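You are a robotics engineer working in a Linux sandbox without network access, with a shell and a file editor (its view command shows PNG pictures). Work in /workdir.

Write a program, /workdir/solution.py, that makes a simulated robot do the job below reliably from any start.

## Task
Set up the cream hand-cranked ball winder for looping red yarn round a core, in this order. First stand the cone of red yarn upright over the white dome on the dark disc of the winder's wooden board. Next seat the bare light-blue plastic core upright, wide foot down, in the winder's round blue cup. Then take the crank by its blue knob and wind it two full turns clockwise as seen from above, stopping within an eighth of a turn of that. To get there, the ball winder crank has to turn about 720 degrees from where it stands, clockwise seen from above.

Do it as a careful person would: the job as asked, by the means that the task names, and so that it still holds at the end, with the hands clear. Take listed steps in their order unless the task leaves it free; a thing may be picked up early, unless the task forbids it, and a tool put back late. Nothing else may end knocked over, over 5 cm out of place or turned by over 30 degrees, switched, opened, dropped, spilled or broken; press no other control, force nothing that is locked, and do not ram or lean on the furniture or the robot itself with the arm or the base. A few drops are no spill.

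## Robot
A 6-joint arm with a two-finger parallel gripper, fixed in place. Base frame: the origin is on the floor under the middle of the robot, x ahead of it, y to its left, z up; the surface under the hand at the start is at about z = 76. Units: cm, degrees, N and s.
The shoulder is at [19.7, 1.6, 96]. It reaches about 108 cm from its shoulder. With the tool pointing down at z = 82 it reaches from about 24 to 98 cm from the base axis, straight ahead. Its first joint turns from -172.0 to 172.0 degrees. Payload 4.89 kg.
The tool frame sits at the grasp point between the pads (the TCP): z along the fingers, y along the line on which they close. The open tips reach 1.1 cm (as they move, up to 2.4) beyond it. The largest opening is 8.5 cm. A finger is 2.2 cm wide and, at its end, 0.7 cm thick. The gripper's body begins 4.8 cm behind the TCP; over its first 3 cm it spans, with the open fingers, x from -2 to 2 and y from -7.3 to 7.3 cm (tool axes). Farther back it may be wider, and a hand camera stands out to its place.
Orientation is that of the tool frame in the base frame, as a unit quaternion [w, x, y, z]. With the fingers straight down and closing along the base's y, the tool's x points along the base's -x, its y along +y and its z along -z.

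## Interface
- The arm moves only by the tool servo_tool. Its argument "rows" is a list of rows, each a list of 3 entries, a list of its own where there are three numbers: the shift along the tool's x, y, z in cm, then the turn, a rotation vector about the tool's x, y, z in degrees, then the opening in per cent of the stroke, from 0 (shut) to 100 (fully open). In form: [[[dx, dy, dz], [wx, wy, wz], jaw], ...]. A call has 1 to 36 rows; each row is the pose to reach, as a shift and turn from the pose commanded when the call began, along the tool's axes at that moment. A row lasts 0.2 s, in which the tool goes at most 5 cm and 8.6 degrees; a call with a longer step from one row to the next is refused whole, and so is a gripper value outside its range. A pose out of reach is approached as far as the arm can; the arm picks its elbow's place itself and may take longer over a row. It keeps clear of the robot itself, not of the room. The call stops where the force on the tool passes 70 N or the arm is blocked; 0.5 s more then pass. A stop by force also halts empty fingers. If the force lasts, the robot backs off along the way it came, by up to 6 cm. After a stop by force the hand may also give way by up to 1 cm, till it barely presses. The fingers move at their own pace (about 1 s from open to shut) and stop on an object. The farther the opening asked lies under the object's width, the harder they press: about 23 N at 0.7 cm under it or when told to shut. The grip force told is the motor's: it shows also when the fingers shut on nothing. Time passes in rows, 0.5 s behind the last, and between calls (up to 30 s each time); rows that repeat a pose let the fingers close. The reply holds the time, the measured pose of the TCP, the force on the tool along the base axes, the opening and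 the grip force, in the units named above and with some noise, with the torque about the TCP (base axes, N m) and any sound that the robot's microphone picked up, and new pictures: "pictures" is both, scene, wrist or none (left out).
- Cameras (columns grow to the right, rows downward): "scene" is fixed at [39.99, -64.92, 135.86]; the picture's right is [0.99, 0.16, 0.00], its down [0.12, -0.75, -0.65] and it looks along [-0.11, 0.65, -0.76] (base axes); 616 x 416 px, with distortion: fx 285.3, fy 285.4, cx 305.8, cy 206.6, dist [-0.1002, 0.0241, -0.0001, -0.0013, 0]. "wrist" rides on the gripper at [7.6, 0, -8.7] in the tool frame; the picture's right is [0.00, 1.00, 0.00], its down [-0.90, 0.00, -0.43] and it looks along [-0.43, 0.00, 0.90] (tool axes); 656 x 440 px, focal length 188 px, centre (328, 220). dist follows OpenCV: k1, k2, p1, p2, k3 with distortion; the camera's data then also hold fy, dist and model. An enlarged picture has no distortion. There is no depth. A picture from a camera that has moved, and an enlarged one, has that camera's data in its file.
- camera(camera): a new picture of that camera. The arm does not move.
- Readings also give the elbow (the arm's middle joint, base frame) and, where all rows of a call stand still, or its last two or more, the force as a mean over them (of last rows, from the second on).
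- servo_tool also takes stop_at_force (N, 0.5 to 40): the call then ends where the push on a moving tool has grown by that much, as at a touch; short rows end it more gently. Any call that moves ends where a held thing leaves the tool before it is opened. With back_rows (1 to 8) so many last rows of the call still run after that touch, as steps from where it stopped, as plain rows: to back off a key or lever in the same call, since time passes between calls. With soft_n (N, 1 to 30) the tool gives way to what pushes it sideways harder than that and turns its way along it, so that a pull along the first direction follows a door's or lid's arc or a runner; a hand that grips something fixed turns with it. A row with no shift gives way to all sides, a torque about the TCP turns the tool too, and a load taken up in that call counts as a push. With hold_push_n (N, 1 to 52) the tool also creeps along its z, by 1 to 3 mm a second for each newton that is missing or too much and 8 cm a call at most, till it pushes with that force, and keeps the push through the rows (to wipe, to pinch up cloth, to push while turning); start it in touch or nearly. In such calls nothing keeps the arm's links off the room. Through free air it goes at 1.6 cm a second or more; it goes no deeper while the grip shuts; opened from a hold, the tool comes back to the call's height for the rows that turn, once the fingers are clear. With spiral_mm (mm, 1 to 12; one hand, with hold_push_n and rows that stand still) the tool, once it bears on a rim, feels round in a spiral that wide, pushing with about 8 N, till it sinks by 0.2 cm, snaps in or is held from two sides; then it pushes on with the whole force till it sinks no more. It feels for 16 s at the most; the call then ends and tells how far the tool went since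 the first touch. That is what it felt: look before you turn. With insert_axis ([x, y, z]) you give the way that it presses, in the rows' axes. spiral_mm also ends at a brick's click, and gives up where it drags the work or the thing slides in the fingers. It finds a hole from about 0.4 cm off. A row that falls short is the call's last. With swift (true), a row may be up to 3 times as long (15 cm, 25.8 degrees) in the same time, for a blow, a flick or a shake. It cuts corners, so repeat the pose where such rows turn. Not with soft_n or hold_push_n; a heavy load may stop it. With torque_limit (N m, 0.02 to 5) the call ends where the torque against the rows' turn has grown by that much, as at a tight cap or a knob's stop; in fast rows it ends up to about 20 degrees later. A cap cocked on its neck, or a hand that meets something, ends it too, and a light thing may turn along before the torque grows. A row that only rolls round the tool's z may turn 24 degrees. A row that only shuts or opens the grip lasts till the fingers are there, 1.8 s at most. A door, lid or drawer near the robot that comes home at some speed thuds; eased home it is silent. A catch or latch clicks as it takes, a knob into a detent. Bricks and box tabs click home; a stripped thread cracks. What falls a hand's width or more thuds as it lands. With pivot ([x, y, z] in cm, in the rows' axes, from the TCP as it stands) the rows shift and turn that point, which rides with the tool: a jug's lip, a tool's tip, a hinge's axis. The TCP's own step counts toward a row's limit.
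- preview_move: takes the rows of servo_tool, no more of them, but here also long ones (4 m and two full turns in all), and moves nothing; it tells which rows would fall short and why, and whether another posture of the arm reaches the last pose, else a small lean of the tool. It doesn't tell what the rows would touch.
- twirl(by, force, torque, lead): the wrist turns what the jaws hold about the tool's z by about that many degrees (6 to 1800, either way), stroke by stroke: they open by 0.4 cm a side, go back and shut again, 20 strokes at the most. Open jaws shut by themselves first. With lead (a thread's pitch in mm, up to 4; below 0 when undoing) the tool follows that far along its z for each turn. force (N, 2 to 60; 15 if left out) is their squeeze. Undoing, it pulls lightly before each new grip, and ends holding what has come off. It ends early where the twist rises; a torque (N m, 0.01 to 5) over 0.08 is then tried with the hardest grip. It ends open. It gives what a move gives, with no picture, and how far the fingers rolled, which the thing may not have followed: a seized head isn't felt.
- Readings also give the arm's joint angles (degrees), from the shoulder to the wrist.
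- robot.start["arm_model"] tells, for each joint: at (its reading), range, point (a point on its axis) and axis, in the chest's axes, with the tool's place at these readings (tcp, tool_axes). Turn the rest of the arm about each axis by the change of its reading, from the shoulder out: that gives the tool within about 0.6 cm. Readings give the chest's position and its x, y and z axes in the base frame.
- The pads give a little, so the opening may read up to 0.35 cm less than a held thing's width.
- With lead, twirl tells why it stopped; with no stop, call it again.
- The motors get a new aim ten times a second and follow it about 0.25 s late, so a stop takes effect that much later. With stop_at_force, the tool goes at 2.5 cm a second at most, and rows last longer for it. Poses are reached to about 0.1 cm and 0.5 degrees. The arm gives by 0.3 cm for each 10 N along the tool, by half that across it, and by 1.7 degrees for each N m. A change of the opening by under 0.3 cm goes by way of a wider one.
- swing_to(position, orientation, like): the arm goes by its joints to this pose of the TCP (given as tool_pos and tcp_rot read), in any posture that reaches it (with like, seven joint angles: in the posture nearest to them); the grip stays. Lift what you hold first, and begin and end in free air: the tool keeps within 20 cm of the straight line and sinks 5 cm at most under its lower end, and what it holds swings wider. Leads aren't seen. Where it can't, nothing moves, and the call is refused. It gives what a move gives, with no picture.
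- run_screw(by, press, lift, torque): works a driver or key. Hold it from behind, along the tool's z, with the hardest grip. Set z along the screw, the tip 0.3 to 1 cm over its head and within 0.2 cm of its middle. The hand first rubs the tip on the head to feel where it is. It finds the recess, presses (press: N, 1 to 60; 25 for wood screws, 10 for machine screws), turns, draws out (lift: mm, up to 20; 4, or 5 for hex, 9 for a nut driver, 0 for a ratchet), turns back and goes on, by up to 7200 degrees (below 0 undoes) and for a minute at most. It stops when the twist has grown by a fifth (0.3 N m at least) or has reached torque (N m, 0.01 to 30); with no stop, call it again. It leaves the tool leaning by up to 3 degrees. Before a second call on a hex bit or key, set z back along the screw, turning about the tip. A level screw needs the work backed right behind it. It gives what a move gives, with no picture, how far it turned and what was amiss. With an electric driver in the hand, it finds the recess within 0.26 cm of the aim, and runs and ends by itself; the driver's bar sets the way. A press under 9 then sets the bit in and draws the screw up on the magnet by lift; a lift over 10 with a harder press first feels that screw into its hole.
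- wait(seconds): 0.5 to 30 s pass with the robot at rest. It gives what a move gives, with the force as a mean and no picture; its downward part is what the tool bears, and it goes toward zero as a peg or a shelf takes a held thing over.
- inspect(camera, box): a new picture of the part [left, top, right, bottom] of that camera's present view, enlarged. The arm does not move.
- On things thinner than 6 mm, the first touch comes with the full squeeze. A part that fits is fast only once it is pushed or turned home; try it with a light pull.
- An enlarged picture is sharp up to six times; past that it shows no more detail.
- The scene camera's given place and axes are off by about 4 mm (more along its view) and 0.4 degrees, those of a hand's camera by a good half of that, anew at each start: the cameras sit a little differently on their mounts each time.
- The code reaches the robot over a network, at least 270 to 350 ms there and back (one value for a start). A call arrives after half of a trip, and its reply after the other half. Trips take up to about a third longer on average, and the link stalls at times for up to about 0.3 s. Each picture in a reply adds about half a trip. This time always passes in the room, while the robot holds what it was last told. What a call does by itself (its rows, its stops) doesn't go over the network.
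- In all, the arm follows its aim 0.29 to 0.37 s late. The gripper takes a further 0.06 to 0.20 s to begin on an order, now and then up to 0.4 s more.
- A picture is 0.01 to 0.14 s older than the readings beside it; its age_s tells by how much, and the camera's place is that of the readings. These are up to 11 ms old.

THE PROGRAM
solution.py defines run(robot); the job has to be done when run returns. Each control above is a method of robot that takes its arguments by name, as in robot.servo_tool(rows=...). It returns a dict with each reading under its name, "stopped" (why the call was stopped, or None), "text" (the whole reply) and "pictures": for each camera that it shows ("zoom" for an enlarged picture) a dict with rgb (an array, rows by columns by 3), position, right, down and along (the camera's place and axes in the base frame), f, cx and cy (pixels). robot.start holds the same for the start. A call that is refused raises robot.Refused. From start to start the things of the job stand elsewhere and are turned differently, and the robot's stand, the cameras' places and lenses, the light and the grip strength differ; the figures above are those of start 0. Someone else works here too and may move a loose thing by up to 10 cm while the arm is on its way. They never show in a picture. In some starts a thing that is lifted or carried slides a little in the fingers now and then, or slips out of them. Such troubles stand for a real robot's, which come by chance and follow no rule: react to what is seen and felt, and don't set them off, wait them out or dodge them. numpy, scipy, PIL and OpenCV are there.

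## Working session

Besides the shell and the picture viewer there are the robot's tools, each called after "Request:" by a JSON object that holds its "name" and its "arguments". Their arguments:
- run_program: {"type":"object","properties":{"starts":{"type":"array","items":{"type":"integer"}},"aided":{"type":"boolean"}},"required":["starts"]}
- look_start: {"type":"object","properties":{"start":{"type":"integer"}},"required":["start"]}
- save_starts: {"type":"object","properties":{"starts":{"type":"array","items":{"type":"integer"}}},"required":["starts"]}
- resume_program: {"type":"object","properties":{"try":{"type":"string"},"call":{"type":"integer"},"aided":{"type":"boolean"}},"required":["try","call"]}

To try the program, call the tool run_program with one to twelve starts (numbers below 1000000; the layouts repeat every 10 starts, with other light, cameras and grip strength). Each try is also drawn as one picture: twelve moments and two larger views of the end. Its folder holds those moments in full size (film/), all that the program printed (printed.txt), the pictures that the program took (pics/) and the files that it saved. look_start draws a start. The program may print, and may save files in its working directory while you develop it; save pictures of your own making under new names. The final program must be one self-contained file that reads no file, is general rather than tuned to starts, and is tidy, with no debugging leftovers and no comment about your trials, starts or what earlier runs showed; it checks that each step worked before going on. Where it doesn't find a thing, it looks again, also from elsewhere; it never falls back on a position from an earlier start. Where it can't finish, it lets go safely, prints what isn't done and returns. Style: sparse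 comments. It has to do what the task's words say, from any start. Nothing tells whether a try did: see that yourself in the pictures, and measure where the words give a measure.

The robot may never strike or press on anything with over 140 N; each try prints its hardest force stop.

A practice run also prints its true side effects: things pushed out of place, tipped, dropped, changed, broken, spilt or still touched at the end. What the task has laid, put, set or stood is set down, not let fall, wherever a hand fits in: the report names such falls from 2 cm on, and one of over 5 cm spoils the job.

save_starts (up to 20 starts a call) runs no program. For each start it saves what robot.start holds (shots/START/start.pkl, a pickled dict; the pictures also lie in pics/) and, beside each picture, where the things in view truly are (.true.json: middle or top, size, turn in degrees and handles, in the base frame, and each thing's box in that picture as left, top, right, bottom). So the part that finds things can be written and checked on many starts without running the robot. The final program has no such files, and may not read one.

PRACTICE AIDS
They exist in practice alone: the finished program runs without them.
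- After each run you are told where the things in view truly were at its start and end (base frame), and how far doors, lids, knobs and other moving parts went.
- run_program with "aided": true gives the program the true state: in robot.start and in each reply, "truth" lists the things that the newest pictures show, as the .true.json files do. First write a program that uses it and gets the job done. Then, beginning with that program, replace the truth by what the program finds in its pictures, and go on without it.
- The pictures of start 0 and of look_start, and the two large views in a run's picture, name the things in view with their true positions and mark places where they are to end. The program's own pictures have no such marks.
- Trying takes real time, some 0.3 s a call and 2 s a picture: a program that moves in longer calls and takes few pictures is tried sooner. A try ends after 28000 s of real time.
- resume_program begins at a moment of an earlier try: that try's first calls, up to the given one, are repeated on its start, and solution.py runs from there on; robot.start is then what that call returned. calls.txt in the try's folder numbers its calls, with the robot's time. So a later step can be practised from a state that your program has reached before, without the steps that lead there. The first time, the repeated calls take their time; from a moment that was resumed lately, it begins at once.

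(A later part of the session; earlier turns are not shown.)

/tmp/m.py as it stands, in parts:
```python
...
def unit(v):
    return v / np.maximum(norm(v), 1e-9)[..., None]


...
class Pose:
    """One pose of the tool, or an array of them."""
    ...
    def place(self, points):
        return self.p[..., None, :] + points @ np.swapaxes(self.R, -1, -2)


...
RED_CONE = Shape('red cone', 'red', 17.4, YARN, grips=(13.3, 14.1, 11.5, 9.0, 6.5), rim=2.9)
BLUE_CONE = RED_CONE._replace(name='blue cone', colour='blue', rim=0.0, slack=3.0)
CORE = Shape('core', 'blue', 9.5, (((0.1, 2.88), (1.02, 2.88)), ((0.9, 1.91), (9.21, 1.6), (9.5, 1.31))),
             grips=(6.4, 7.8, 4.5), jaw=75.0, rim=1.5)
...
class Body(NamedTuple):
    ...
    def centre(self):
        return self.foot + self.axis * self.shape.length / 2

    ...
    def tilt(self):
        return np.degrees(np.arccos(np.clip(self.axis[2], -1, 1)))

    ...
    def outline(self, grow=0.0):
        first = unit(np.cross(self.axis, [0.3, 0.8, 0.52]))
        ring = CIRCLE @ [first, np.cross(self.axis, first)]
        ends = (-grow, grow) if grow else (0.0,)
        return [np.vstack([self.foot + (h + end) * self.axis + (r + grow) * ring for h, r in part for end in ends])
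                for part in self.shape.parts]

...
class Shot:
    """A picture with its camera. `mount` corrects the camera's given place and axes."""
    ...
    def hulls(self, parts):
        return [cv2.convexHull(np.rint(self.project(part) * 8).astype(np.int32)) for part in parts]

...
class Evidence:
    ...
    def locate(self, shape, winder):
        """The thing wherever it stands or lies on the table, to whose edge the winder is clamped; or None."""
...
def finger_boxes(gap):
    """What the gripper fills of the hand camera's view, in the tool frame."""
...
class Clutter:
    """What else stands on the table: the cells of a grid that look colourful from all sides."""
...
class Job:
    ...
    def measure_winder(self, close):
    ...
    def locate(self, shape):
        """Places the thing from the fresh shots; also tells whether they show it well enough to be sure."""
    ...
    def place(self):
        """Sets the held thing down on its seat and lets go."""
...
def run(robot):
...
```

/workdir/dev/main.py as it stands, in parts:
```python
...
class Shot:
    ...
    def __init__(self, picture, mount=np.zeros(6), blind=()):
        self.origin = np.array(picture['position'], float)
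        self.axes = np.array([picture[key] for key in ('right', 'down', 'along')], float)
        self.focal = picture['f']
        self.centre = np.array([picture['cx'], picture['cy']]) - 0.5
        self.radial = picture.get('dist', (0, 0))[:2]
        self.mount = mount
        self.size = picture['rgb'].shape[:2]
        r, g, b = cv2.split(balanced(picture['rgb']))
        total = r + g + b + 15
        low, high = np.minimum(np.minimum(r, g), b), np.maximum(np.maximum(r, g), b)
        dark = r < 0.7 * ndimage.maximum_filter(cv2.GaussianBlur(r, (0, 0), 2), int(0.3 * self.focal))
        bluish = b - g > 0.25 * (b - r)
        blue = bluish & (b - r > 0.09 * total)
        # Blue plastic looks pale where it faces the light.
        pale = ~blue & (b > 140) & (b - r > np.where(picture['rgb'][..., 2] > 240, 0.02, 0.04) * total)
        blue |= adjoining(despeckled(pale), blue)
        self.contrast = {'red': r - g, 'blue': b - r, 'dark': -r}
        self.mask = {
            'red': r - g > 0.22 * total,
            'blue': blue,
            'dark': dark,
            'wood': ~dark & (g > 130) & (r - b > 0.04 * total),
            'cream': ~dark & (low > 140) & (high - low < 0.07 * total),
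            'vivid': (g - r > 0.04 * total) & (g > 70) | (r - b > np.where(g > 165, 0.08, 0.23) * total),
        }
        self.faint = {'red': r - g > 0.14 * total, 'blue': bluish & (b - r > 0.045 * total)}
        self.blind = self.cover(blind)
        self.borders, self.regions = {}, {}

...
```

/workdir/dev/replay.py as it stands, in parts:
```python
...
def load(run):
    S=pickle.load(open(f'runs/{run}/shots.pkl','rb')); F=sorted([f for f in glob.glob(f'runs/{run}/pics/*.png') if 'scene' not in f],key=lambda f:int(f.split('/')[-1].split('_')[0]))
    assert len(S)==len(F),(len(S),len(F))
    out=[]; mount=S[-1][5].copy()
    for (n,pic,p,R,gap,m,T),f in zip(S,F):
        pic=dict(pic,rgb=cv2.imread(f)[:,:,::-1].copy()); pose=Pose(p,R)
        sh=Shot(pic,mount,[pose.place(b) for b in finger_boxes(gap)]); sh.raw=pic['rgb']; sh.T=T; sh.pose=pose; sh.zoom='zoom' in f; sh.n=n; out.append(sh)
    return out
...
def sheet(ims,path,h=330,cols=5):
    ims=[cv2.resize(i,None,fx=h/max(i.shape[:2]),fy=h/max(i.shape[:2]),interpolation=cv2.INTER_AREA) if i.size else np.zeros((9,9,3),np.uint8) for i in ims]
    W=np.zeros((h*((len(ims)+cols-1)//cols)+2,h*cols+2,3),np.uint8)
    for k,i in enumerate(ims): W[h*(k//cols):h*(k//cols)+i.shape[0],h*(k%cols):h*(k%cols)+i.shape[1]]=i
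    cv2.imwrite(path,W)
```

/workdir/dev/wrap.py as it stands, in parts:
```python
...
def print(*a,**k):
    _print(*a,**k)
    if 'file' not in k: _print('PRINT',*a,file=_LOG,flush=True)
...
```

```bash
cd /workdir; sed -n 900,1360p dev/main.py
```

```text
            self.bumps.append(poses[cost.argmin()])
        return self.look()

    def search_winder(self):
        arm, pictures = self.arm, self.robot.start['pictures']
        scene = Shot(pictures['scene'])
        winder = spot_winder([scene, arm.shot(pictures['wrist'])]) or spot_winder([scene])
        if winder:
            yield winder
        arm.glide(arm.aim.backed(max(TABLE + 50 - arm.aim.p[2], 0)))
        for azimuth in (-30, 0, 30, 60, -60):
            place = arm.linkage.shoulder * (1, 1, 0) + 50 * heading(azimuth) + (TABLE + 50) * UP
            shots = []
            for side in (90, 270):
                arm.glide(Pose(place, pointing_down(azimuth + side)))
                shots.append(arm.look())
            winder = spot_winder(shots)
            if winder:
                yield winder

    def survey(self):
        """Finds the winder, measures it and sets the hand camera right by it."""
        for self.winder in self.search_winder():
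            self.clutter, self.bodies, self.fresh, close = Clutter(self.winder, []), {}, [], []
            for count, distance in enumerate((32, 32, 32, 20, 20, 32, 26, 32), 1):
                wide = self.look_at(self.winder.at((2, 5, 5) if distance > 25 else (3, 1, 6)), distance)
                marks = self.winder.cup.outline(1.0) + self.winder.disc.outline(1.0)
                if distance > 25:
                    marks += Body(DISC, self.winder.at((-7.2, 11.5, 8))).outline(1.5)
                close.append(self.arm.close_up(wide, marks))
                if count == 3:
                    self.winder = spot_winder(self.fresh) or self.winder
                    self.take_stock(BLUE_CONE, RED_CONE)
                if count >= 5 and self.measure_winder(close):
                    return self.take_stock(BLUE_CONE, RED_CONE, CORE)
        raise Failure('the winder was not found')

    def take_stock(self, *shapes):
        self.clutter = Clutter(self.winder, self.fresh)
        for shape in shapes:
            self.locate(shape)

    def measure_winder(self, close):
        rough = spot_winder(self.fresh)
        if rough is None:
            return False
        winder, mount = fit_winder(rough, close, (CUP, DISC))
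        crank = spot_crank(winder, Evidence(close, enough=1.0))
        if crank is None:
            return False
        winder, mount = fit_winder(winder._replace(crank=crank), close, (CUP, DISC, KNOB))
        self.arm.mount[:] = mount
        if min(Evidence(close).score(body) for body in (winder.cup, winder.knob)) < 0.6:
            self.arm.mount[:] = 0
            return False
        self.winder, self.first_crank = winder, winder.crank
        return True

    def locate(self, shape):
        """Places the thing from the fresh shots; also tells whether they show it well enough to be sure."""
        self.bodies.pop(shape, None)
        shots, others = self.fresh[-5:], self.others(shape)
        body = Evidence(shots, others).locate(shape, self.winder) if shots else None
        if body:
            self.bodies[shape] = body
        least = 0.82 if len(self.fresh) < 9 else 0.76
        return body, bool(body and Evidence(shots, others, enough=1.5).best([body], least))

    def find(self, shape, place=None):
        """Looks for the thing at the place, then all round the winder. An unusual pose must be seen twice."""
        targets = [] if place is None else [place] * 3
        targets += [self.winder.at(radius * heading(angle) + (6, 0, 4))
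                    for radius in (22, 36) for angle in (0, -100, 50, -50, 100)]
        before, tries = None, 0
        while targets:
            body, sure = self.locate(shape)
            if sure and (body.tilt < 0.5 or before and body.distance(before) < 1.5):
                return body
            before, tries = body, (tries + 1) % 4 if body else 0
            self.look_at(body.centre if tries else targets.pop(0))
        raise Failure(f'the {shape.name} was not found')

    def is_seated(self, shape):
        """Whether the thing stands where it belongs, as seen from at least two sides."""
        ideal = self.goals[shape]
        for _ in range(4):
            self.look_at(ideal.centre)
            if len(self.fresh) > 1:
                evidence = Evidence(self.fresh[-4:], self.others(shape), enough=0.45)
                body = evidence.best([evidence.refine(ideal, (0.7, 0.7, 0.7, 5, 5, 5))])
                if body and body.tilt < 6 and body.distance(ideal) < shape.slack:
                    self.bodies[shape] = ideal
                    self.seated.add(shape)
                    return True
        self.seated.discard(shape)
        return False

    def recheck(self, body):
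        """The body's place in a new shot, or None."""
        self.fresh = []
        shot = self.look()
        for other in list(self.bodies.values()):
            evidence = Evidence([shot], self.others(other.shape))
            if other.shape not in (body.shape, *self.seated) and evidence.score(other) < 0.3:
                self.bodies[other.shape] = evidence.track(other, 0.88) or other
        evidence = Evidence([shot], self.others(body.shape))
        seen = evidence.track(body)
        # One shot tells little about the distance of a fallen thing.
        if seen and body.tilt > 5 and evidence.score(body) > evidence.score(seen) - 0.08:
            seen = body
        self.bodies[body.shape] = seen or body
        return seen

    # ------------------------------------------------------------ picking and placing

    def effort(self, poses, space, shape):
        """What speaks against working in these poses: obstacles, a leaning hand and a long roll of the wrist."""
        balls, linkage = hand_balls(0.085 * shape.jaw), self.arm.linkage
        lean = np.degrees(np.arccos(np.clip(-poses.z[..., 2], -1, 1)))
        return (space.crowding(poses, balls) + 0.5 * space.crowding(poses.backed(HOVER), balls)
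                + 0.05 * lean + (lean / 25) ** 2 + (np.maximum(lean - 55, 0) / 3) ** 2 + 100 * poses.R[..., 2, 1] ** 2
                + abs(linkage.roll(poses) - linkage.roll(self.arm.aim)) / 200)

    def rate_grasps(self, shape, space):
        """For each way to hold the thing, the least effort of standing it on its seat."""
        return self.effort(holding(grasps(shape), self.goals[shape]), space, shape).min(1)

    def rate_holds(self, body, space):
        """Poses to grip the body in, and their effort with what follows from them."""
        shape, ways = body.shape, grasps(body.shape)
        poses = holding(ways, body)
        tips = poses.p[..., 2] + 2.3 * poses.z[..., 2] - 1.1 * abs(poses.R[..., 2, 0])
        poses = poses.shifted(np.maximum(body.bottom + 0.4 - tips, 0)[..., None] * UP)
        # A grip that is awkward at the seat means putting the thing down again; end on, the camera sees it badly.
        onward = self.rate_grasps(shape, space)
        onward = np.minimum(onward - onward.min(), AWKWARD) + abs(norm(ways.foot) - shape.grips[0])
        onward += 40 * np.maximum(ways.axis @ unit(self.arm.camera) - 0.8, 0)
        cost = self.effort(poses, space, shape) + IMPOSSIBLE * (poses.z[..., 2] > -0.5)
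        return poses, cost + self.aversion(poses.backed(HOVER)) + onward[:, None]

    def choose_hold(self, body):
        poses, cost = self.rate_holds(body, self.space(body.shape))
        if cost.min() > IMPOSSIBLE:
            raise Setback(f'the {body.shape.name} is out of reach')
        return poses[np.unravel_index(cost.argmin(), cost.shape)]

    def pick(self, body):
        arm, shape = self.arm, body.shape
        arm.set_jaw(shape.jaw)
        for _ in range(8):
            hold = self.choose_hold(body)
            self.travel(hold.backed(HOVER), self.space())
            planned, body = body, self.recheck(body)
            if body is None:
                raise Setback(f'the {shape.name} is not where it was')
            if body.distance(planned) > 0.6:
                continue
            hold = hold.shifted(body.centre - planned.centre)
            arm.glide(hold.backed(HOVER))
            arm.settle()
            arrived = arm.glide(hold, step=0.5, stop_at_force=5)
            seen = self.recheck(body) if body.tilt < 5 else body
            if arrived and seen and seen.distance(body) < 0.7:
                break
            if not arrived:
                self.bumps.append(hold.backed(HOVER))
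            arm.glide(hold.backed(HOVER), step=1)
            body = seen or body
        else:
            raise Setback(f'the {shape.name} does not stay in place')
        arm.set_jaw(0.0)
        if abs(arm.gap / shape.girth((hold.p - body.foot) @ body.axis) - 1) > 0.16:
            raise Setback(f'the {shape.name} is not gripped properly')
        # The pads centre the thing between them.
        held = self.bodies.pop(shape).in_tool(arm.pose)
        arm.take(Body(shape, held.foot * (1, 0, 1), unit(held.axis * (1, 0, 1))))
        self.bumps = []

    def lift(self):
        """Lifts the held thing a little; if it slides in the fingers, sets it back for a new grip."""
        arm = self.arm
        start, gripped = arm.aim, arm.held
        arm.glide(start.backed(MARGIN), step=0.8)
        self.check_load()
        if gripped.foot @ gripped.axis - arm.held.foot @ arm.held.axis > 1.2:
            arm.glide(start, step=0.3, stop_at_force=4)
            self.release()
            raise Setback(f'the {gripped.shape.name} slid in the fingers')

    def check_load(self):
        """Measures how the held thing sits between the fingers, and tells how far it has shifted."""
        arm, before = self.arm, self.arm.held
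        wide, pose, others = arm.look(), arm.pose, self.others(before.shape)
        # The thing tapers, so the fingers close up as far as it slides.
        slide = np.clip((arm.held_gap - arm.gap) / before.shape.taper, 0, 5)
        body = before.in_room(pose).moved(-slide * UP)
        slides = {0, 0.2 * slide, -0.35 * slide, -0.7 * slide, 0.22 / before.shape.taper}
        body = fit_load(wide, pose, body, others, range(-30, 31, 10), slides, (-14, 0, 14))
        if body is None:
            raise Setback(f'the {before.shape.name} is not seen in the fingers')
        body = fit_load(arm.close_up(wide, body.outline(1.5)), pose, body, others, (-8, 8)) or body
        arm.take(body.in_tool(pose))
        return arm.held.distance(before)

    def low_route(self, end, space):
        """A way that keeps the held thing low, but so high that it may hang down freely."""
        arm = self.arm
        return space.route(arm.aim, end, arm.balls, self.winder.origin[2] + norm(arm.held.foot) + MARGIN)

    def carry(self, end, space):
        self.arm.glide(*self.low_route(end, space), step=1.5)

    def approach(self, over, space):
        """Carries the held thing to a low, free spot on the way to the pose over its seat."""
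        ring = np.multiply.outer((9, 10.5, 12), heading(np.arange(0, 360, 10)))
        beside = over.shifted(ring - np.arange(8)[:, None, None, None] * UP)
        detour = norm(beside.p[..., None, :] - self.low_route(over, space).p).min(-1)
        cost = space.crowding(beside, self.arm.balls) + 2 * detour + 0.7 * beside.p[..., 2]
        self.carry(beside[np.unravel_index(cost.argmin(), cost.shape)], space)

    def choose_setting(self, space):
        held = self.arm.held
        shape = held.shape
        if -held.foot @ held.axis > shape.length - 1 or abs(held.axis[1]) > 0.18:
            raise Setback(f'the {shape.name} hangs by its tip')
        poses = holding(held, self.goals[shape])
        cost = self.effort(poses, space, shape)
        if cost.min() > min(self.rate_grasps(shape, space).min() + AWKWARD + 5, IMPOSSIBLE):
            raise Setback(f'the {shape.name} needs another grip')
        return poses[cost.argmin()]

    def lower(self, setting):
        """Lets the held thing down till it touches; False if it bears on the seat's rim."""
        arm = self.arm
        target = arm.held.in_room(setting).foot
        if not arm.glide(setting.shifted((arm.held.shape.rim + 0.7) * UP), step=0.5, stop_at_force=4):
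            return False
        arm.settle()
        miss = (target - arm.held.in_room(arm.pose).foot) * (1, 1, 0)
        arm.glide(arm.aim.shifted(miss))
        touched = not arm.glide(setting.shifted(miss - 1.5 * UP), step=0.3, stop_at_force=4)
        return touched and arm.held.in_room(arm.pose).foot[2] < target[2] + 0.95

    def place(self):
        """Sets the held thing down on its seat and lets go."""
        arm, space = self.arm, self.space()
        above = (arm.held.shape.rim + 1.8) * UP
        for radius in (0.0, 0.4, 0.75):
            # The grip is checked beside the seat, where the thing stands out from its background.
            for _ in range(3):
                self.approach(self.choose_setting(space).shifted(above), space)
                if self.check_load() < 1.0:
                    break
            setting = self.choose_setting(space)
            self.carry(setting.shifted(above), space)
            for offset in [0.0, *radius * heading(np.arange(0, 360, 45))] if radius else [0.0]:
                if self.lower(setting.shifted(offset)):
                    return self.release()
            arm.glide(arm.aim.shifted((setting.p + above - arm.aim.p) * UP), step=0.8)
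        raise Setback(f'the {arm.held.shape.name} does not go into its seat')

    def release(self):
        arm = self.arm
        body = self.bodies[arm.held.shape] = arm.held.in_room(arm.pose)
        arm.set_jaw(body.shape.jaw)
        arm.glide(arm.aim.backed(HOVER), step=1)

    def stand(self, shape, after=None):
        """Fetches the thing and stands it on its seat. After a slip or a miss it begins again with the one before."""
        place, goal = None, self.goals[shape]
        for attempt in range(9):
            if attempt and after:
                self.stand(after)
            try:
                if shape in self.bodies:
                    place = self.bodies[shape].centre
                if place is not None and norm((place - goal.foot)[:2]) < 7 and self.is_seated(shape):
                    return
                self.pick(self.find(shape, place))
                self.lift()
                self.place()
                self.fresh = []
                if self.is_seated(shape):
                    return
                print(f'Trying again: the {shape.name} is not standing in its seat.')
            except Setback as setback:
                print(f'Trying again: {setback}.')
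                if isinstance(setback, Slip):
                    place, self.dropped = np.append(setback.body.centre[:2], self.winder.origin[2] + 4), True
                self.let_go()
                self.fresh = []
        raise Failure(f'the {shape.name} could not be put in place')

    def let_go(self):
        """Sets down what the hand holds on a free spot of the table, and lifts the open hand clear."""
        arm = self.arm
        if arm.held:
            try:
                self.park()
            except Setback as setback:
                print(f'While putting down: {setback}.')
        arm.set_jaw(max(arm.jaw, 75.0, min(arm.gap / 0.085 + 25, 100.0)))
        with suppress(Setback):
            arm.glide(arm.aim.backed(np.clip(self.winder.origin[2] + 24 - arm.aim.p[2], 1, 12)), step=1)
        self.robot.wait(seconds=2)

    def free_spots(self, space):
        """Some spots on the table, apart from each other, with what speaks against each."""
        spots = self.winder.at(*corners(np.arange(0, 31, 3), np.arange(-24, 31, 3), (0,)))
        shadow = np.vstack([radius * heading(np.arange(0, 360, 20)) for radius in (3, 6, 9, 12)])
        taken = (space.room(spots[:, None] + shadow + UP) < 0.9) @ norm(shadow) ** -1.0
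        far = np.maximum(norm(spots - self.arm.linkage.shoulder) - 82, 0)
        drawback = 0.5 * norm(spots - self.arm.aim.p) + 10 * taken + 1.5 * far
        for _ in range(6):
            best = drawback.argmin()
            yield spots[best], drawback[best]
            drawback[norm(spots - spots[best]) < 7] = np.inf

    def park(self):
        """Puts the held thing on a free spot, standing or lying as is best for this grip and the next."""
        arm, space, shape = self.arm, self.space(), self.arm.held.shape
        choices = []
        for spot, drawback in self.free_spots(space):
            for body in [Body(shape, np.zeros(3))] + lying(shape, np.arange(0, 360, 30)):
                body = body.moved(spot)
                poses = holding(arm.held, body)
                cost = self.effort(poses, space, shape) + space.crowding(poses.shifted(MARGIN * UP), arm.balls)
                choices.append((drawback + cost.min() + self.rate_holds(body, space)[1].min(), poses[cost.argmin()]))
        setting = min(choices, key=lambda choice: choice[0])[1]
        self.carry(setting.shifted(MARGIN * UP), space)
        arm.glide(setting.shifted(-2 * UP), step=0.3, stop_at_force=4)
        self.release()

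    # ------------------------------------------------------------ cranking

    @property
    def wound(self):
        return 0.0 if self.first_crank is None else self.first_crank - self.winder.crank

    def read_crank(self):
        """The crank's angle in a new shot."""
        self.fresh = []
        self.look()
        for _ in range(4):
            crank = spot_crank(self.winder, Evidence(self.fresh[-1:], self.others(KNOB)))
            if crank is not None:
                return crank
            self.look_at(self.winder.at((-7.2, 11.5, 8)), 26.0)
        raise Failure('the crank knob was not found')

    def choose_stroke(self, sweep, space):
        """Poses along the longest free arc, leaning only where need be.

        The hand turns with the crank, as the knob does not spin.
        """
        angles = self.winder.crank - np.linspace(0, sweep, 2 + int(abs(sweep) / 5))
        sides, leans = (grid.reshape(-1, 1) for grid in np.meshgrid((180, 0), (0, 12, -12, 24, -24)))
        R = pointing_down(angles + sides, leans)
        arcs = Pose(self.winder.knob_foot(angles) + KNOB.grips[0] * UP - 1.2 * (UP + R[..., 2]), R)
        rolls = self.arm.linkage.roll(arcs)
        free = space.crowding(arcs, hand_balls(KNOB.width, tips=False), 1.0) < 0.05
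        lengths = np.cumprod(free & (abs(rolls - rolls[:, :1] - np.linspace(0, sweep, len(angles))) < 90), 1).sum(1)
        best = np.argmax((lengths - 1) / (1 + abs(leans[:, 0])))
        if lengths[best] < 2:
            raise Failure('there is no room to turn the crank')
        return arcs[best, :lengths[best]], angles[:lengths[best]]

    def stroke(self, sweep):
        arm, space = self.arm, self.space(KNOB)
        arc, angles = self.choose_stroke(sweep, space)
        self.travel(arc[0].backed(HOVER), space)
        arm.settle()
        if not arm.glide(arc[0], step=0.5, stop_at_force=6):
            raise Setback('the hand met something above the knob')
        arm.settle()
        arm.set_jaw(0.0)
        if abs(arm.gap - KNOB.width) > 0.6:
            raise Setback('the knob is not gripped properly')
        try:
            if not arm.follow(arc[1:], stop_at_force=25):
                raise Setback('the crank resists')
        finally:
            self.winder = self.winder._replace(crank=angles[np.argmin(norm(arc.R[..., 0] - arm.pose.R[:, 0]))])

    def wind(self):
        arm, setbacks = self.arm, 0
        arm.set_jaw(KNOB.jaw)
        for _ in range(20):
            self.winder = self.winder._replace(crank=self.winder.crank + wrap(self.read_crank() - self.winder.crank))
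            left = WINDING - self.wound
            if abs(left) < 15:
                return
            if setbacks > 3:
                break
            try:
                self.stroke(left)
            except Setback as setback:
                print(f'Trying again: {setback}.')
                setbacks += 1
            arm.set_jaw(KNOB.jaw)
            arm.glide(arm.aim.backed(HOVER), step=1.2)
        raise Failure(f'the crank has turned {self.wound:.0f} degrees')

    # ------------------------------------------------------------ the whole

    def set_up(self):
        self.goals = {RED_CONE: Body(RED_CONE, self.winder.cone_seat), CORE: Body(CORE, self.winder.core_seat)}
        for _ in range(2):
            self.stand(RED_CONE)
            self.stand(CORE, after=RED_CONE)
            if self.is_seated(RED_CONE):
                return
        raise Failure('the red cone has left its seat')

    def tidy(self, blue):
        """Stands the other cone up again if a falling thing has knocked it over."""
        self.goals[BLUE_CONE] = blue
        try:
            if self.dropped and self.find(BLUE_CONE, blue.centre).tilt > 10:
                self.stand(BLUE_CONE)
        except Failure as failure:
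            print(f'Left as it is: {failure}.')

    def confirm(self):
        """Takes the hand clear and checks that cone and core are still in place."""
        self.fresh = []
        for shape in (RED_CONE, CORE):
            if not self.is_seated(shape):
                raise Failure(f'the {shape.name} has left its seat')

    def undone(self):
        steps = (('stand the red cone over the dome', RED_CONE in self.seated),
                 ('seat the core in the cup', CORE in self.seated),
                 ('wind the crank two turns', abs(self.wound - WINDING) < 45))
        return '; '.join(step for step, done in steps if not done) or 'the last check'


def run(robot):
    job = Job(robot)
    try:
        job.survey()
        blue = job.bodies.get(BLUE_CONE)
        job.set_up()
        if blue and blue.tilt < 5:
            job.tidy(blue)
        job.wind()
        job.confirm()
        print(f'Done: the crank has turned {job.wound:.0f} degrees.')
    except (Failure, robot.Refused) as failure:
        print(f'Stopped: {failure}. Not done: {job.undone()}.')
        try:
            if job.winder:
                job.let_go()
        except (Failure, robot.Refused) as trouble:
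            print(f'The hand could not be taken clear: {trouble}.')
```

View /workdir/runs/021_start119/film.png

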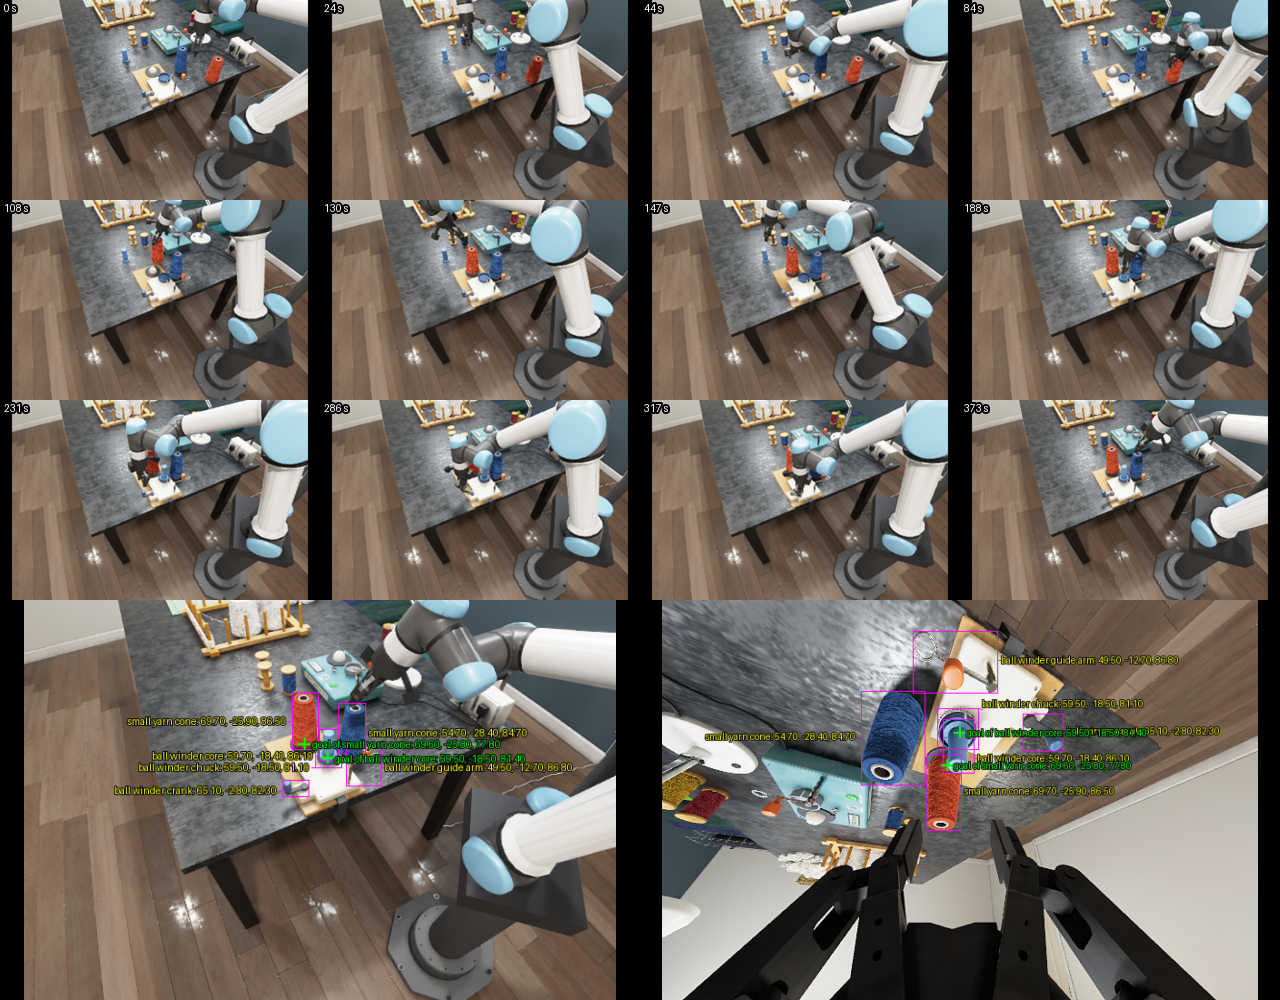

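```bash
cd /workdir; ls runs/021_start119/pics | head -60; cat dev/wrap.py; cat dev/t13.py; cat dev/replay.py; cat dev/ed.py
```

```text
000_scene.json
000_scene.png
000_wrist.json
000_wrist.png
002_wrist.json
002_wrist.png
004_zoom.json
004_zoom.png
007_wrist.json
007_wrist.png
008_zoom.json
008_zoom.png
012_wrist.json
012_wrist.png
014_zoom.json
014_zoom.png
018_wrist.json
018_wrist.png
019_zoom.json
019_zoom.png
023_wrist.json
023_wrist.png
024_zoom.json
024_zoom.png
027_wrist.json
027_wrist.png
032_wrist.json
032_wrist.png
036_wrist.json
036_wrist.png
037_zoom.json
037_zoom.png
041_wrist.json
041_wrist.png
042_zoom.json
042_zoom.png
045_wrist.json
045_wrist.png
046_zoom.json
046_zoom.png
057_wrist.json
057_wrist.png
060_wrist.json
060_wrist.png
065_wrist.json
065_wrist.png
070_wrist.json
070_wrist.png
073_wrist.json
073_wrist.png
074_zoom.json
074_zoom.png
077_wrist.json
077_wrist.png
078_zoom.json
078_zoom.png
087_wrist.json
087_wrist.png
090_wrist.json
090_wrist.png


# ================= dev wrapper (aided runs only) =================
import time as _time, traceback as _tb, pickle as _pk
_LOG = open('log.txt', 'w'); _T = {}; _S = {'n': 0, 'shots': []}
def _log(*a):
    print(*a, file=_LOG, flush=True)
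def _r(v, k=2): return np.round(v, k).tolist()
def _note(T):
    for t in T or []:
        if t['name']=='ball winder chuck' and 'top' in t: _T['cup']=np.array(t['top']); _T['yaw']=t['yaw']
        if t['name']=='ball winder cone seat': _T['seat']=np.array(t['top'])
        if t['name']=='ball winder crank': _T['knob']=np.array(t['handles'][0]); _T['now']=t['now']
        if t['name']=='ball winder core': _T['core']=(np.array(t['centre']), t['tilt'])
    cones=[t for t in T or [] if t['name']=='small yarn cone']
    for t in cones:
        if 'yaw' in _T:
            blue=abs((t['yaw']-_T['yaw']+180)%360-180)<=1 and ('blue cone' not in _T or norm(_T['blue cone'][0]-t['centre'])<3)
            _T['blue cone' if blue else 'red cone']=(np.array(t['centre']), t['tilt'])
def _err(b):
    if b is None: return None
    t=_T.get(b.shape.name)
    return f'{b.shape.name} c={_r(b.centre,1)} tilt={b.tilt:.1f}' + (f' ERR={_r(b.centre-t[0])} truetilt={t[1]}' if t else '')
def _patch(cls, name, after):
    f = getattr(cls, name)
    def g(self, *a, **k):
        t0=_time.process_time(); r = f(self, *a, **k); after(self, r, _time.process_time()-t0, *a, **k); return r
    setattr(cls, name, g)
class _Robot:
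    def __init__(s, r): s.r=r; s.start=r.start; s.Refused=r.Refused; _note(r.start.get('truth'))
    def __getattr__(s, n):
        def f(**k):
            r=getattr(s.r,n)(**k); _S['n']+=1; _note(r.get('truth'))
            extra=[l for l in r['text'].split('\n') if 'heard' in l or 'reach' in l]
            if r.get('stopped') or extra: _log('   call',_S['n'],'t',r.get('clock'),r.get('stopped'),extra,r.get('tool_pos'),r.get('wrist_force'),'gap',r.get('finger_gap'))
            return r
        return f
def _shot(self, r, dt, picture):
    r.index=len(_S['shots']); r.raw=picture['rgb']; _S['shots'].append((_S['n'], {k:v for k,v in picture.items() if k!='rgb'}, self.pose.p, self.pose.R, self.gap, self.mount.copy(), dict(_T)))
_patch(Arm,'shot',_shot)
def _az(R): return f'az={np.degrees(np.arctan2(R[1,0],R[0,0])):.0f} lean={np.degrees(np.arccos(min(1,-R[2,2]))):.0f}'
_patch(Job,'look_at',lambda s,r,dt,t,*a:_log('look_at',_r(t,0),'from',_r(s.arm.pose.p,0),_az(s.arm.pose.R),'shot',r.index,'call',_S['n'],f'cpu {dt:.1f}'))
_patch(Job,'measure_winder',lambda s,r,dt,c:_log('winder',r,'cup',_r(s.winder.core_seat-_T['cup']),'seat',_r(s.winder.cone_seat-_T['seat']),'knob',_r(s.winder.knob.centre-_T['knob']),'mount',_r(s.arm.mount),'scores',_r([Evidence(c).score(b) for b in (s.winder.cup,s.winder.knob)]),f'cpu {dt:.1f}'))
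_patch(Job,'locate',lambda s,r,dt,sh,*a:s.fresh and _log('locate',sh.name,[x.index for x in s.fresh[-5:]],_err(r[0]),r[1],_S.get('best'),_S.get('best2'),f'cpu {dt:.1f}'))
def _best(s,r,dt,bodies,*a): _S['body']=r; _S['best2']=_S.get('best'); _S['best']=_r(sorted([s.score(b) for b in bodies])[::-1][:4])
_patch(Evidence,'best',_best)
_patch(Job,'recheck',lambda s,r,dt,b:_log('recheck call',_S['n'],_err(r),_S.get('best'),f'cpu {dt:.1f}'))
_patch(Job,'is_seated',lambda s,r,dt,*a:_log('is_seated',r,_S.get('best'),_err(_S.get('body'))))
_patch(Job,'choose_hold',lambda s,r,dt,*a:_log('hold',_r(r.p,1),_az(r.R),f'cpu {dt:.1f}'))
_patch(Job,'choose_setting',lambda s,r,dt,*a:_log('setting',_r(r.p,1),_az(r.R)))
_patch(Job,'pick',lambda s,r,dt,*a:_log('picked call',_S['n'],'gap',s.arm.gap,s.arm.reading['grasp_force'],'held',_r(s.arm.held.foot),_r(s.arm.held.axis,3)))
_patch(Job,'check_load',lambda s,r,dt:_log('load call',_S['n'],_r(s.arm.held.foot),_r(s.arm.held.axis,3),_err(s.arm.held.in_room(s.arm.pose)),_S.get('best'),'gap',s.arm.gap))
_patch(Space,'route',lambda s,r,dt,st,*a:_log('  route',_r(st.p,0),_r(r.p[::-max(1,len(r.p)//4)][::-1],0),'top',_r(r.p[:,2].max(),1),f'cpu {dt:.1f}'))
_patch(Job,'park',lambda s,r,dt:_log('parked',[_err(b) for b in s.bodies.values()][-1],f'cpu {dt:.1f}'))
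_rel=Job.release
def _release(s):
    _log('release call',_S['n'],'foot',_r(s.arm.held.in_room(s.arm.pose).foot),'F',s.arm.reading['wrist_force'],'t',s.arm.reading['clock']); return _rel(s)
Job.release=_release
_patch(Job,'read_crank',lambda s,r,dt:_log('crank call',_S['n'],round(r,1),'expected',round(float(s.winder.crank),1),'now',_T.get('now'),f'cpu {dt:.1f}'))
_patch(Job,'choose_stroke',lambda s,r,dt,*a:_log('stroke',_r(r[1][[0,-1]],0),_az(r[0].R[0]),'roll',_r(s.arm.linkage.roll(r[0])[[0,-1]],0)))
_print=print
def print(*a,**k):
    _print(*a,**k)
    if 'file' not in k: _print('PRINT',*a,file=_LOG,flush=True)
_run=run
def run(robot):
    try: _run(_Robot(robot))
    except Exception: _log(_tb.format_exc()); raise
    finally: _pk.dump(_S['shots'],open('shots.pkl','wb'))
import sys,time; sys.path.insert(0,'dev')
from replay import *
class R: pass
def job(run,upto=None):
    S=load(run)
    if upto: S=[s for s in S if s.n<=upto]
    r=R(); r.start=pickle.load(open(f'shots/{int(run.split("start")[1])%40}/start.pkl','rb'))
    j=Job(r); j.winder=W=true_winder(S[-1].T); j.views=[s for s in S if not s.zoom]
    j.clutter=Clutter(W,j.views); j.goals={RED_CONE:Body(RED_CONE,W.cone_seat),CORE:Body(CORE,W.core_seat)}
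    for sh in (RED_CONE,BLUE_CONE,CORE): j.bodies[sh]=true_body(S[-1].T,sh)
    j.arm.aim=S[-1].pose
    return j
def show(j,bodies=(),pose=None,shape=None):
    sp=j.space(shape); h=(sp.distance==0).sum(-1); im=cv2.applyColorMap(np.clip(h*14,0,255).astype(np.uint8),cv2.COLORMAP_JET); im=cv2.resize(im,None,fx=6,fy=6,interpolation=0)
    P=lambda q:np.rint(((q-sp.corner)[...,1::-1]+.5)*6).astype(np.int32)
    for b in bodies:
        for part in b.outline(): cv2.polylines(im,[cv2.convexHull(P(part))],True,(255,255,255))
    if pose is not None:
        B=hand_balls(.085*shape.jaw)
        for c,r in zip(pose.place(B[:,:3]),B[:,3]): cv2.circle(im,tuple(P(c).tolist()),int(r*6),(255,0,255))
    return im[280:840,40:600]
if __name__=='__main__':
    ims=[]
    for run,upto,sh in (('012_start30',40,RED_CONE),('012_start31',None,RED_CONE),('012_start35',None,RED_CONE),('012_start33',89,CORE)):
        t=time.time(); j=job(run,upto); j.fresh=j.views[-2:]; b=j.locate(sh)[0]
        poses,cost=j.rate_holds(b,j.space(sh)); i=np.unravel_index(cost.argmin(),cost.shape); w=grasps(sh)
        print(run,len(j.views),'cost',cost.min().round(1),'h',norm(w.foot[i[0]]).round(1),'pitch',np.degrees(np.arctan2(w.axis[i[0],0],-w.axis[i[0],2])).round(),'lean',np.degrees(np.arccos(-poses[i].z[2])).round(),'seat',j.rate_grasps(sh,j.space(sh))[i[0]].round(1),j.rate_grasps(sh,j.space(sh)).min().round(1),round(time.time()-t,1))
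        ims.append(show(j,[b],poses[i],sh))
    sheet(ims,'/tmp/a.png',h=480,cols=4)
import sys,pickle,glob; sys.path.insert(0,'dev')
from main import *
def load(run):
    S=pickle.load(open(f'runs/{run}/shots.pkl','rb')); F=sorted([f for f in glob.glob(f'runs/{run}/pics/*.png') if 'scene' not in f],key=lambda f:int(f.split('/')[-1].split('_')[0]))
    assert len(S)==len(F),(len(S),len(F))
    out=[]; mount=S[-1][5].copy()
    for (n,pic,p,R,gap,m,T),f in zip(S,F):
        pic=dict(pic,rgb=cv2.imread(f)[:,:,::-1].copy()); pose=Pose(p,R)
        sh=Shot(pic,mount,[pose.place(b) for b in finger_boxes(gap)]); sh.raw=pic['rgb']; sh.T=T; sh.pose=pose; sh.zoom='zoom' in f; sh.n=n; out.append(sh)
    return out
def true_winder(T):
    return Winder(np.append(T['cup'][:2],76),T['yaw']-180,T['yaw']-90-T.get('now',0))
def true_body(T,shape):
    return Body(shape,T[shape.name][0]-UP*shape.length/2)
def draw(sh,bodies,colour=None,k=3,pad=25):
    im=sh.raw[:,:,::-1].copy(); im=cv2.resize(im,None,fx=k,fy=k,interpolation=cv2.INTER_CUBIC)
    if colour:
        for q in sh.border(colour)[0]: cv2.circle(im,tuple(np.round((q+.5)*k-.5).astype(int).tolist()),1,(255,0,255),-1)
    pts=[]
    for b in bodies:
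        for part in b.outline():
            uv=(sh.project(part)+.5)*k-.5; pts.append(uv)
            cv2.polylines(im,[cv2.convexHull(np.round(uv*8).astype(np.int32))],True,(0,255,0),1,cv2.LINE_AA,3)
    pts=np.vstack(pts); lo=np.maximum(pts.min(0)-pad,0).astype(int); hi=(pts.max(0)+pad).astype(int)
    return im[lo[1]:hi[1],lo[0]:hi[0]]
def sheet(ims,path,h=330,cols=5):
    ims=[cv2.resize(i,None,fx=h/max(i.shape[:2]),fy=h/max(i.shape[:2]),interpolation=cv2.INTER_AREA) if i.size else np.zeros((9,9,3),np.uint8) for i in ims]
    W=np.zeros((h*((len(ims)+cols-1)//cols)+2,h*cols+2,3),np.uint8)
    for k,i in enumerate(ims): W[h*(k//cols):h*(k//cols)+i.shape[0],h*(k%cols):h*(k%cols)+i.shape[1]]=i
    cv2.imwrite(path,W)
class Ed:
    def __init__(s,path='dev/main.py'): s.path=path; s.s=open(path).read()
    def sub(s,a,b,new):
        assert s.s.count(a)==1,(a,s.s.count(a)); i=s.s.index(a); j=s.s.index(b,i); s.s=s.s[:i]+new+s.s[j:]
    def rep(s,a,b):
        assert s.s.count(a)==1,(a,s.s.count(a)); s.s=s.s.replace(a,b)
    def save(s): open(s.path,'w').write(s.s)
```

```bash
cd /workdir; cat runs/021_start119/pics/007_wrist.json; echo; cat > dev/t30.py <<'EOF'
import sys,json,glob,time; sys.path.insert(0,'dev')
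from replay import *
class R: pass
def raw(run):
    F=sorted([f for f in glob.glob(f'runs/{run}/pics/*.png') if 'scene' not in f],key=lambda f:int(f.split('/')[-1].split('_')[0]))
    out=[]; pose=None
    M=np.array([[0,1,0],[-.9,0,-.43],[-.43,0,.9]]); M=unit(M)
    for f in F:
        d=json.load(open(f[:-3]+'json')); d['rgb']=cv2.imread(f)[:,:,::-1].copy()
        if 'wrist' in f:
            A=np.array([d[k] for k in ('right','down','along')]); Rm=A.T@M
            pose=Pose(np.array(d['position'])-Rm@np.array([7.6,0,-8.7]),Rm)
        out.append((f,d,pose))
    return out
def replay_survey(run,verbose=True):
    P=raw(run); r=R(); r.start=pickle.load(open(f'shots/{int(run.split("start")[1])%40}/start.pkl','rb'))
    j=Job(r); mount=j.arm.mount
    def mk(d,pose,gap=8.5):
        s=Shot(d,mount,[pose.place(b) for b in finger_boxes(gap)]); s.raw=d['rgb']; s.pose=pose; return s
    S=[mk(d,p) for f,d,p in P[1:11]]
    j.fresh=S[0::2]; close=S[1::2]
    ok=j.measure_winder(close); j.clutter=Clutter(j.winder,j.fresh); j.bodies={}
    res=[]
    for sh in (BLUE_CONE,RED_CONE,CORE):
        b,sure=j.locate(sh); res.append((b,sure))
        if verbose: print(sh.name,b and (b.centre.round(1),b.tilt.round(1)),sure)
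    j.all=P; j.mk=mk
    return j,res
if __name__=='__main__':
    j,res=replay_survey(sys.argv[1])
    ims=[]
    for s in j.fresh:
        im=s.raw[:,:,::-1].copy()
        for b in j.bodies.values():
            for h in s.hulls(b.outline()): cv2.polylines(im,[h],True,(0,255,0),1,cv2.LINE_AA,3)
        ims.append(im)
    for f,d,p in j.all[11:19]:
        if 'wrist' in f: ims.append(d['rgb'][:,:,::-1].copy())
    sheet(ims,'/tmp/a.png',h=520,cols=3)
EOF
python dev/t30.py 021_start119
```

```text
{"position": [83.67, -9.71, 105.99], "right": [0.3445, -0.9388, 0.0001], "down": [-0.5352, -0.1964, 0.8215], "along": [-0.7713, -0.2831, -0.5702], "f": 188.3, "cx": 328.0, "cy": 220.0, "age_s": 0.042}
blue cone (array([ 53.1, -34.5,  84.7]), np.float64(0.0)) True
red cone (array([ 31.6, -31.7,  84.7]), np.float64(0.0)) True
core (array([ 93.2, -32.7,  80.8]), np.float64(0.0)) True
```

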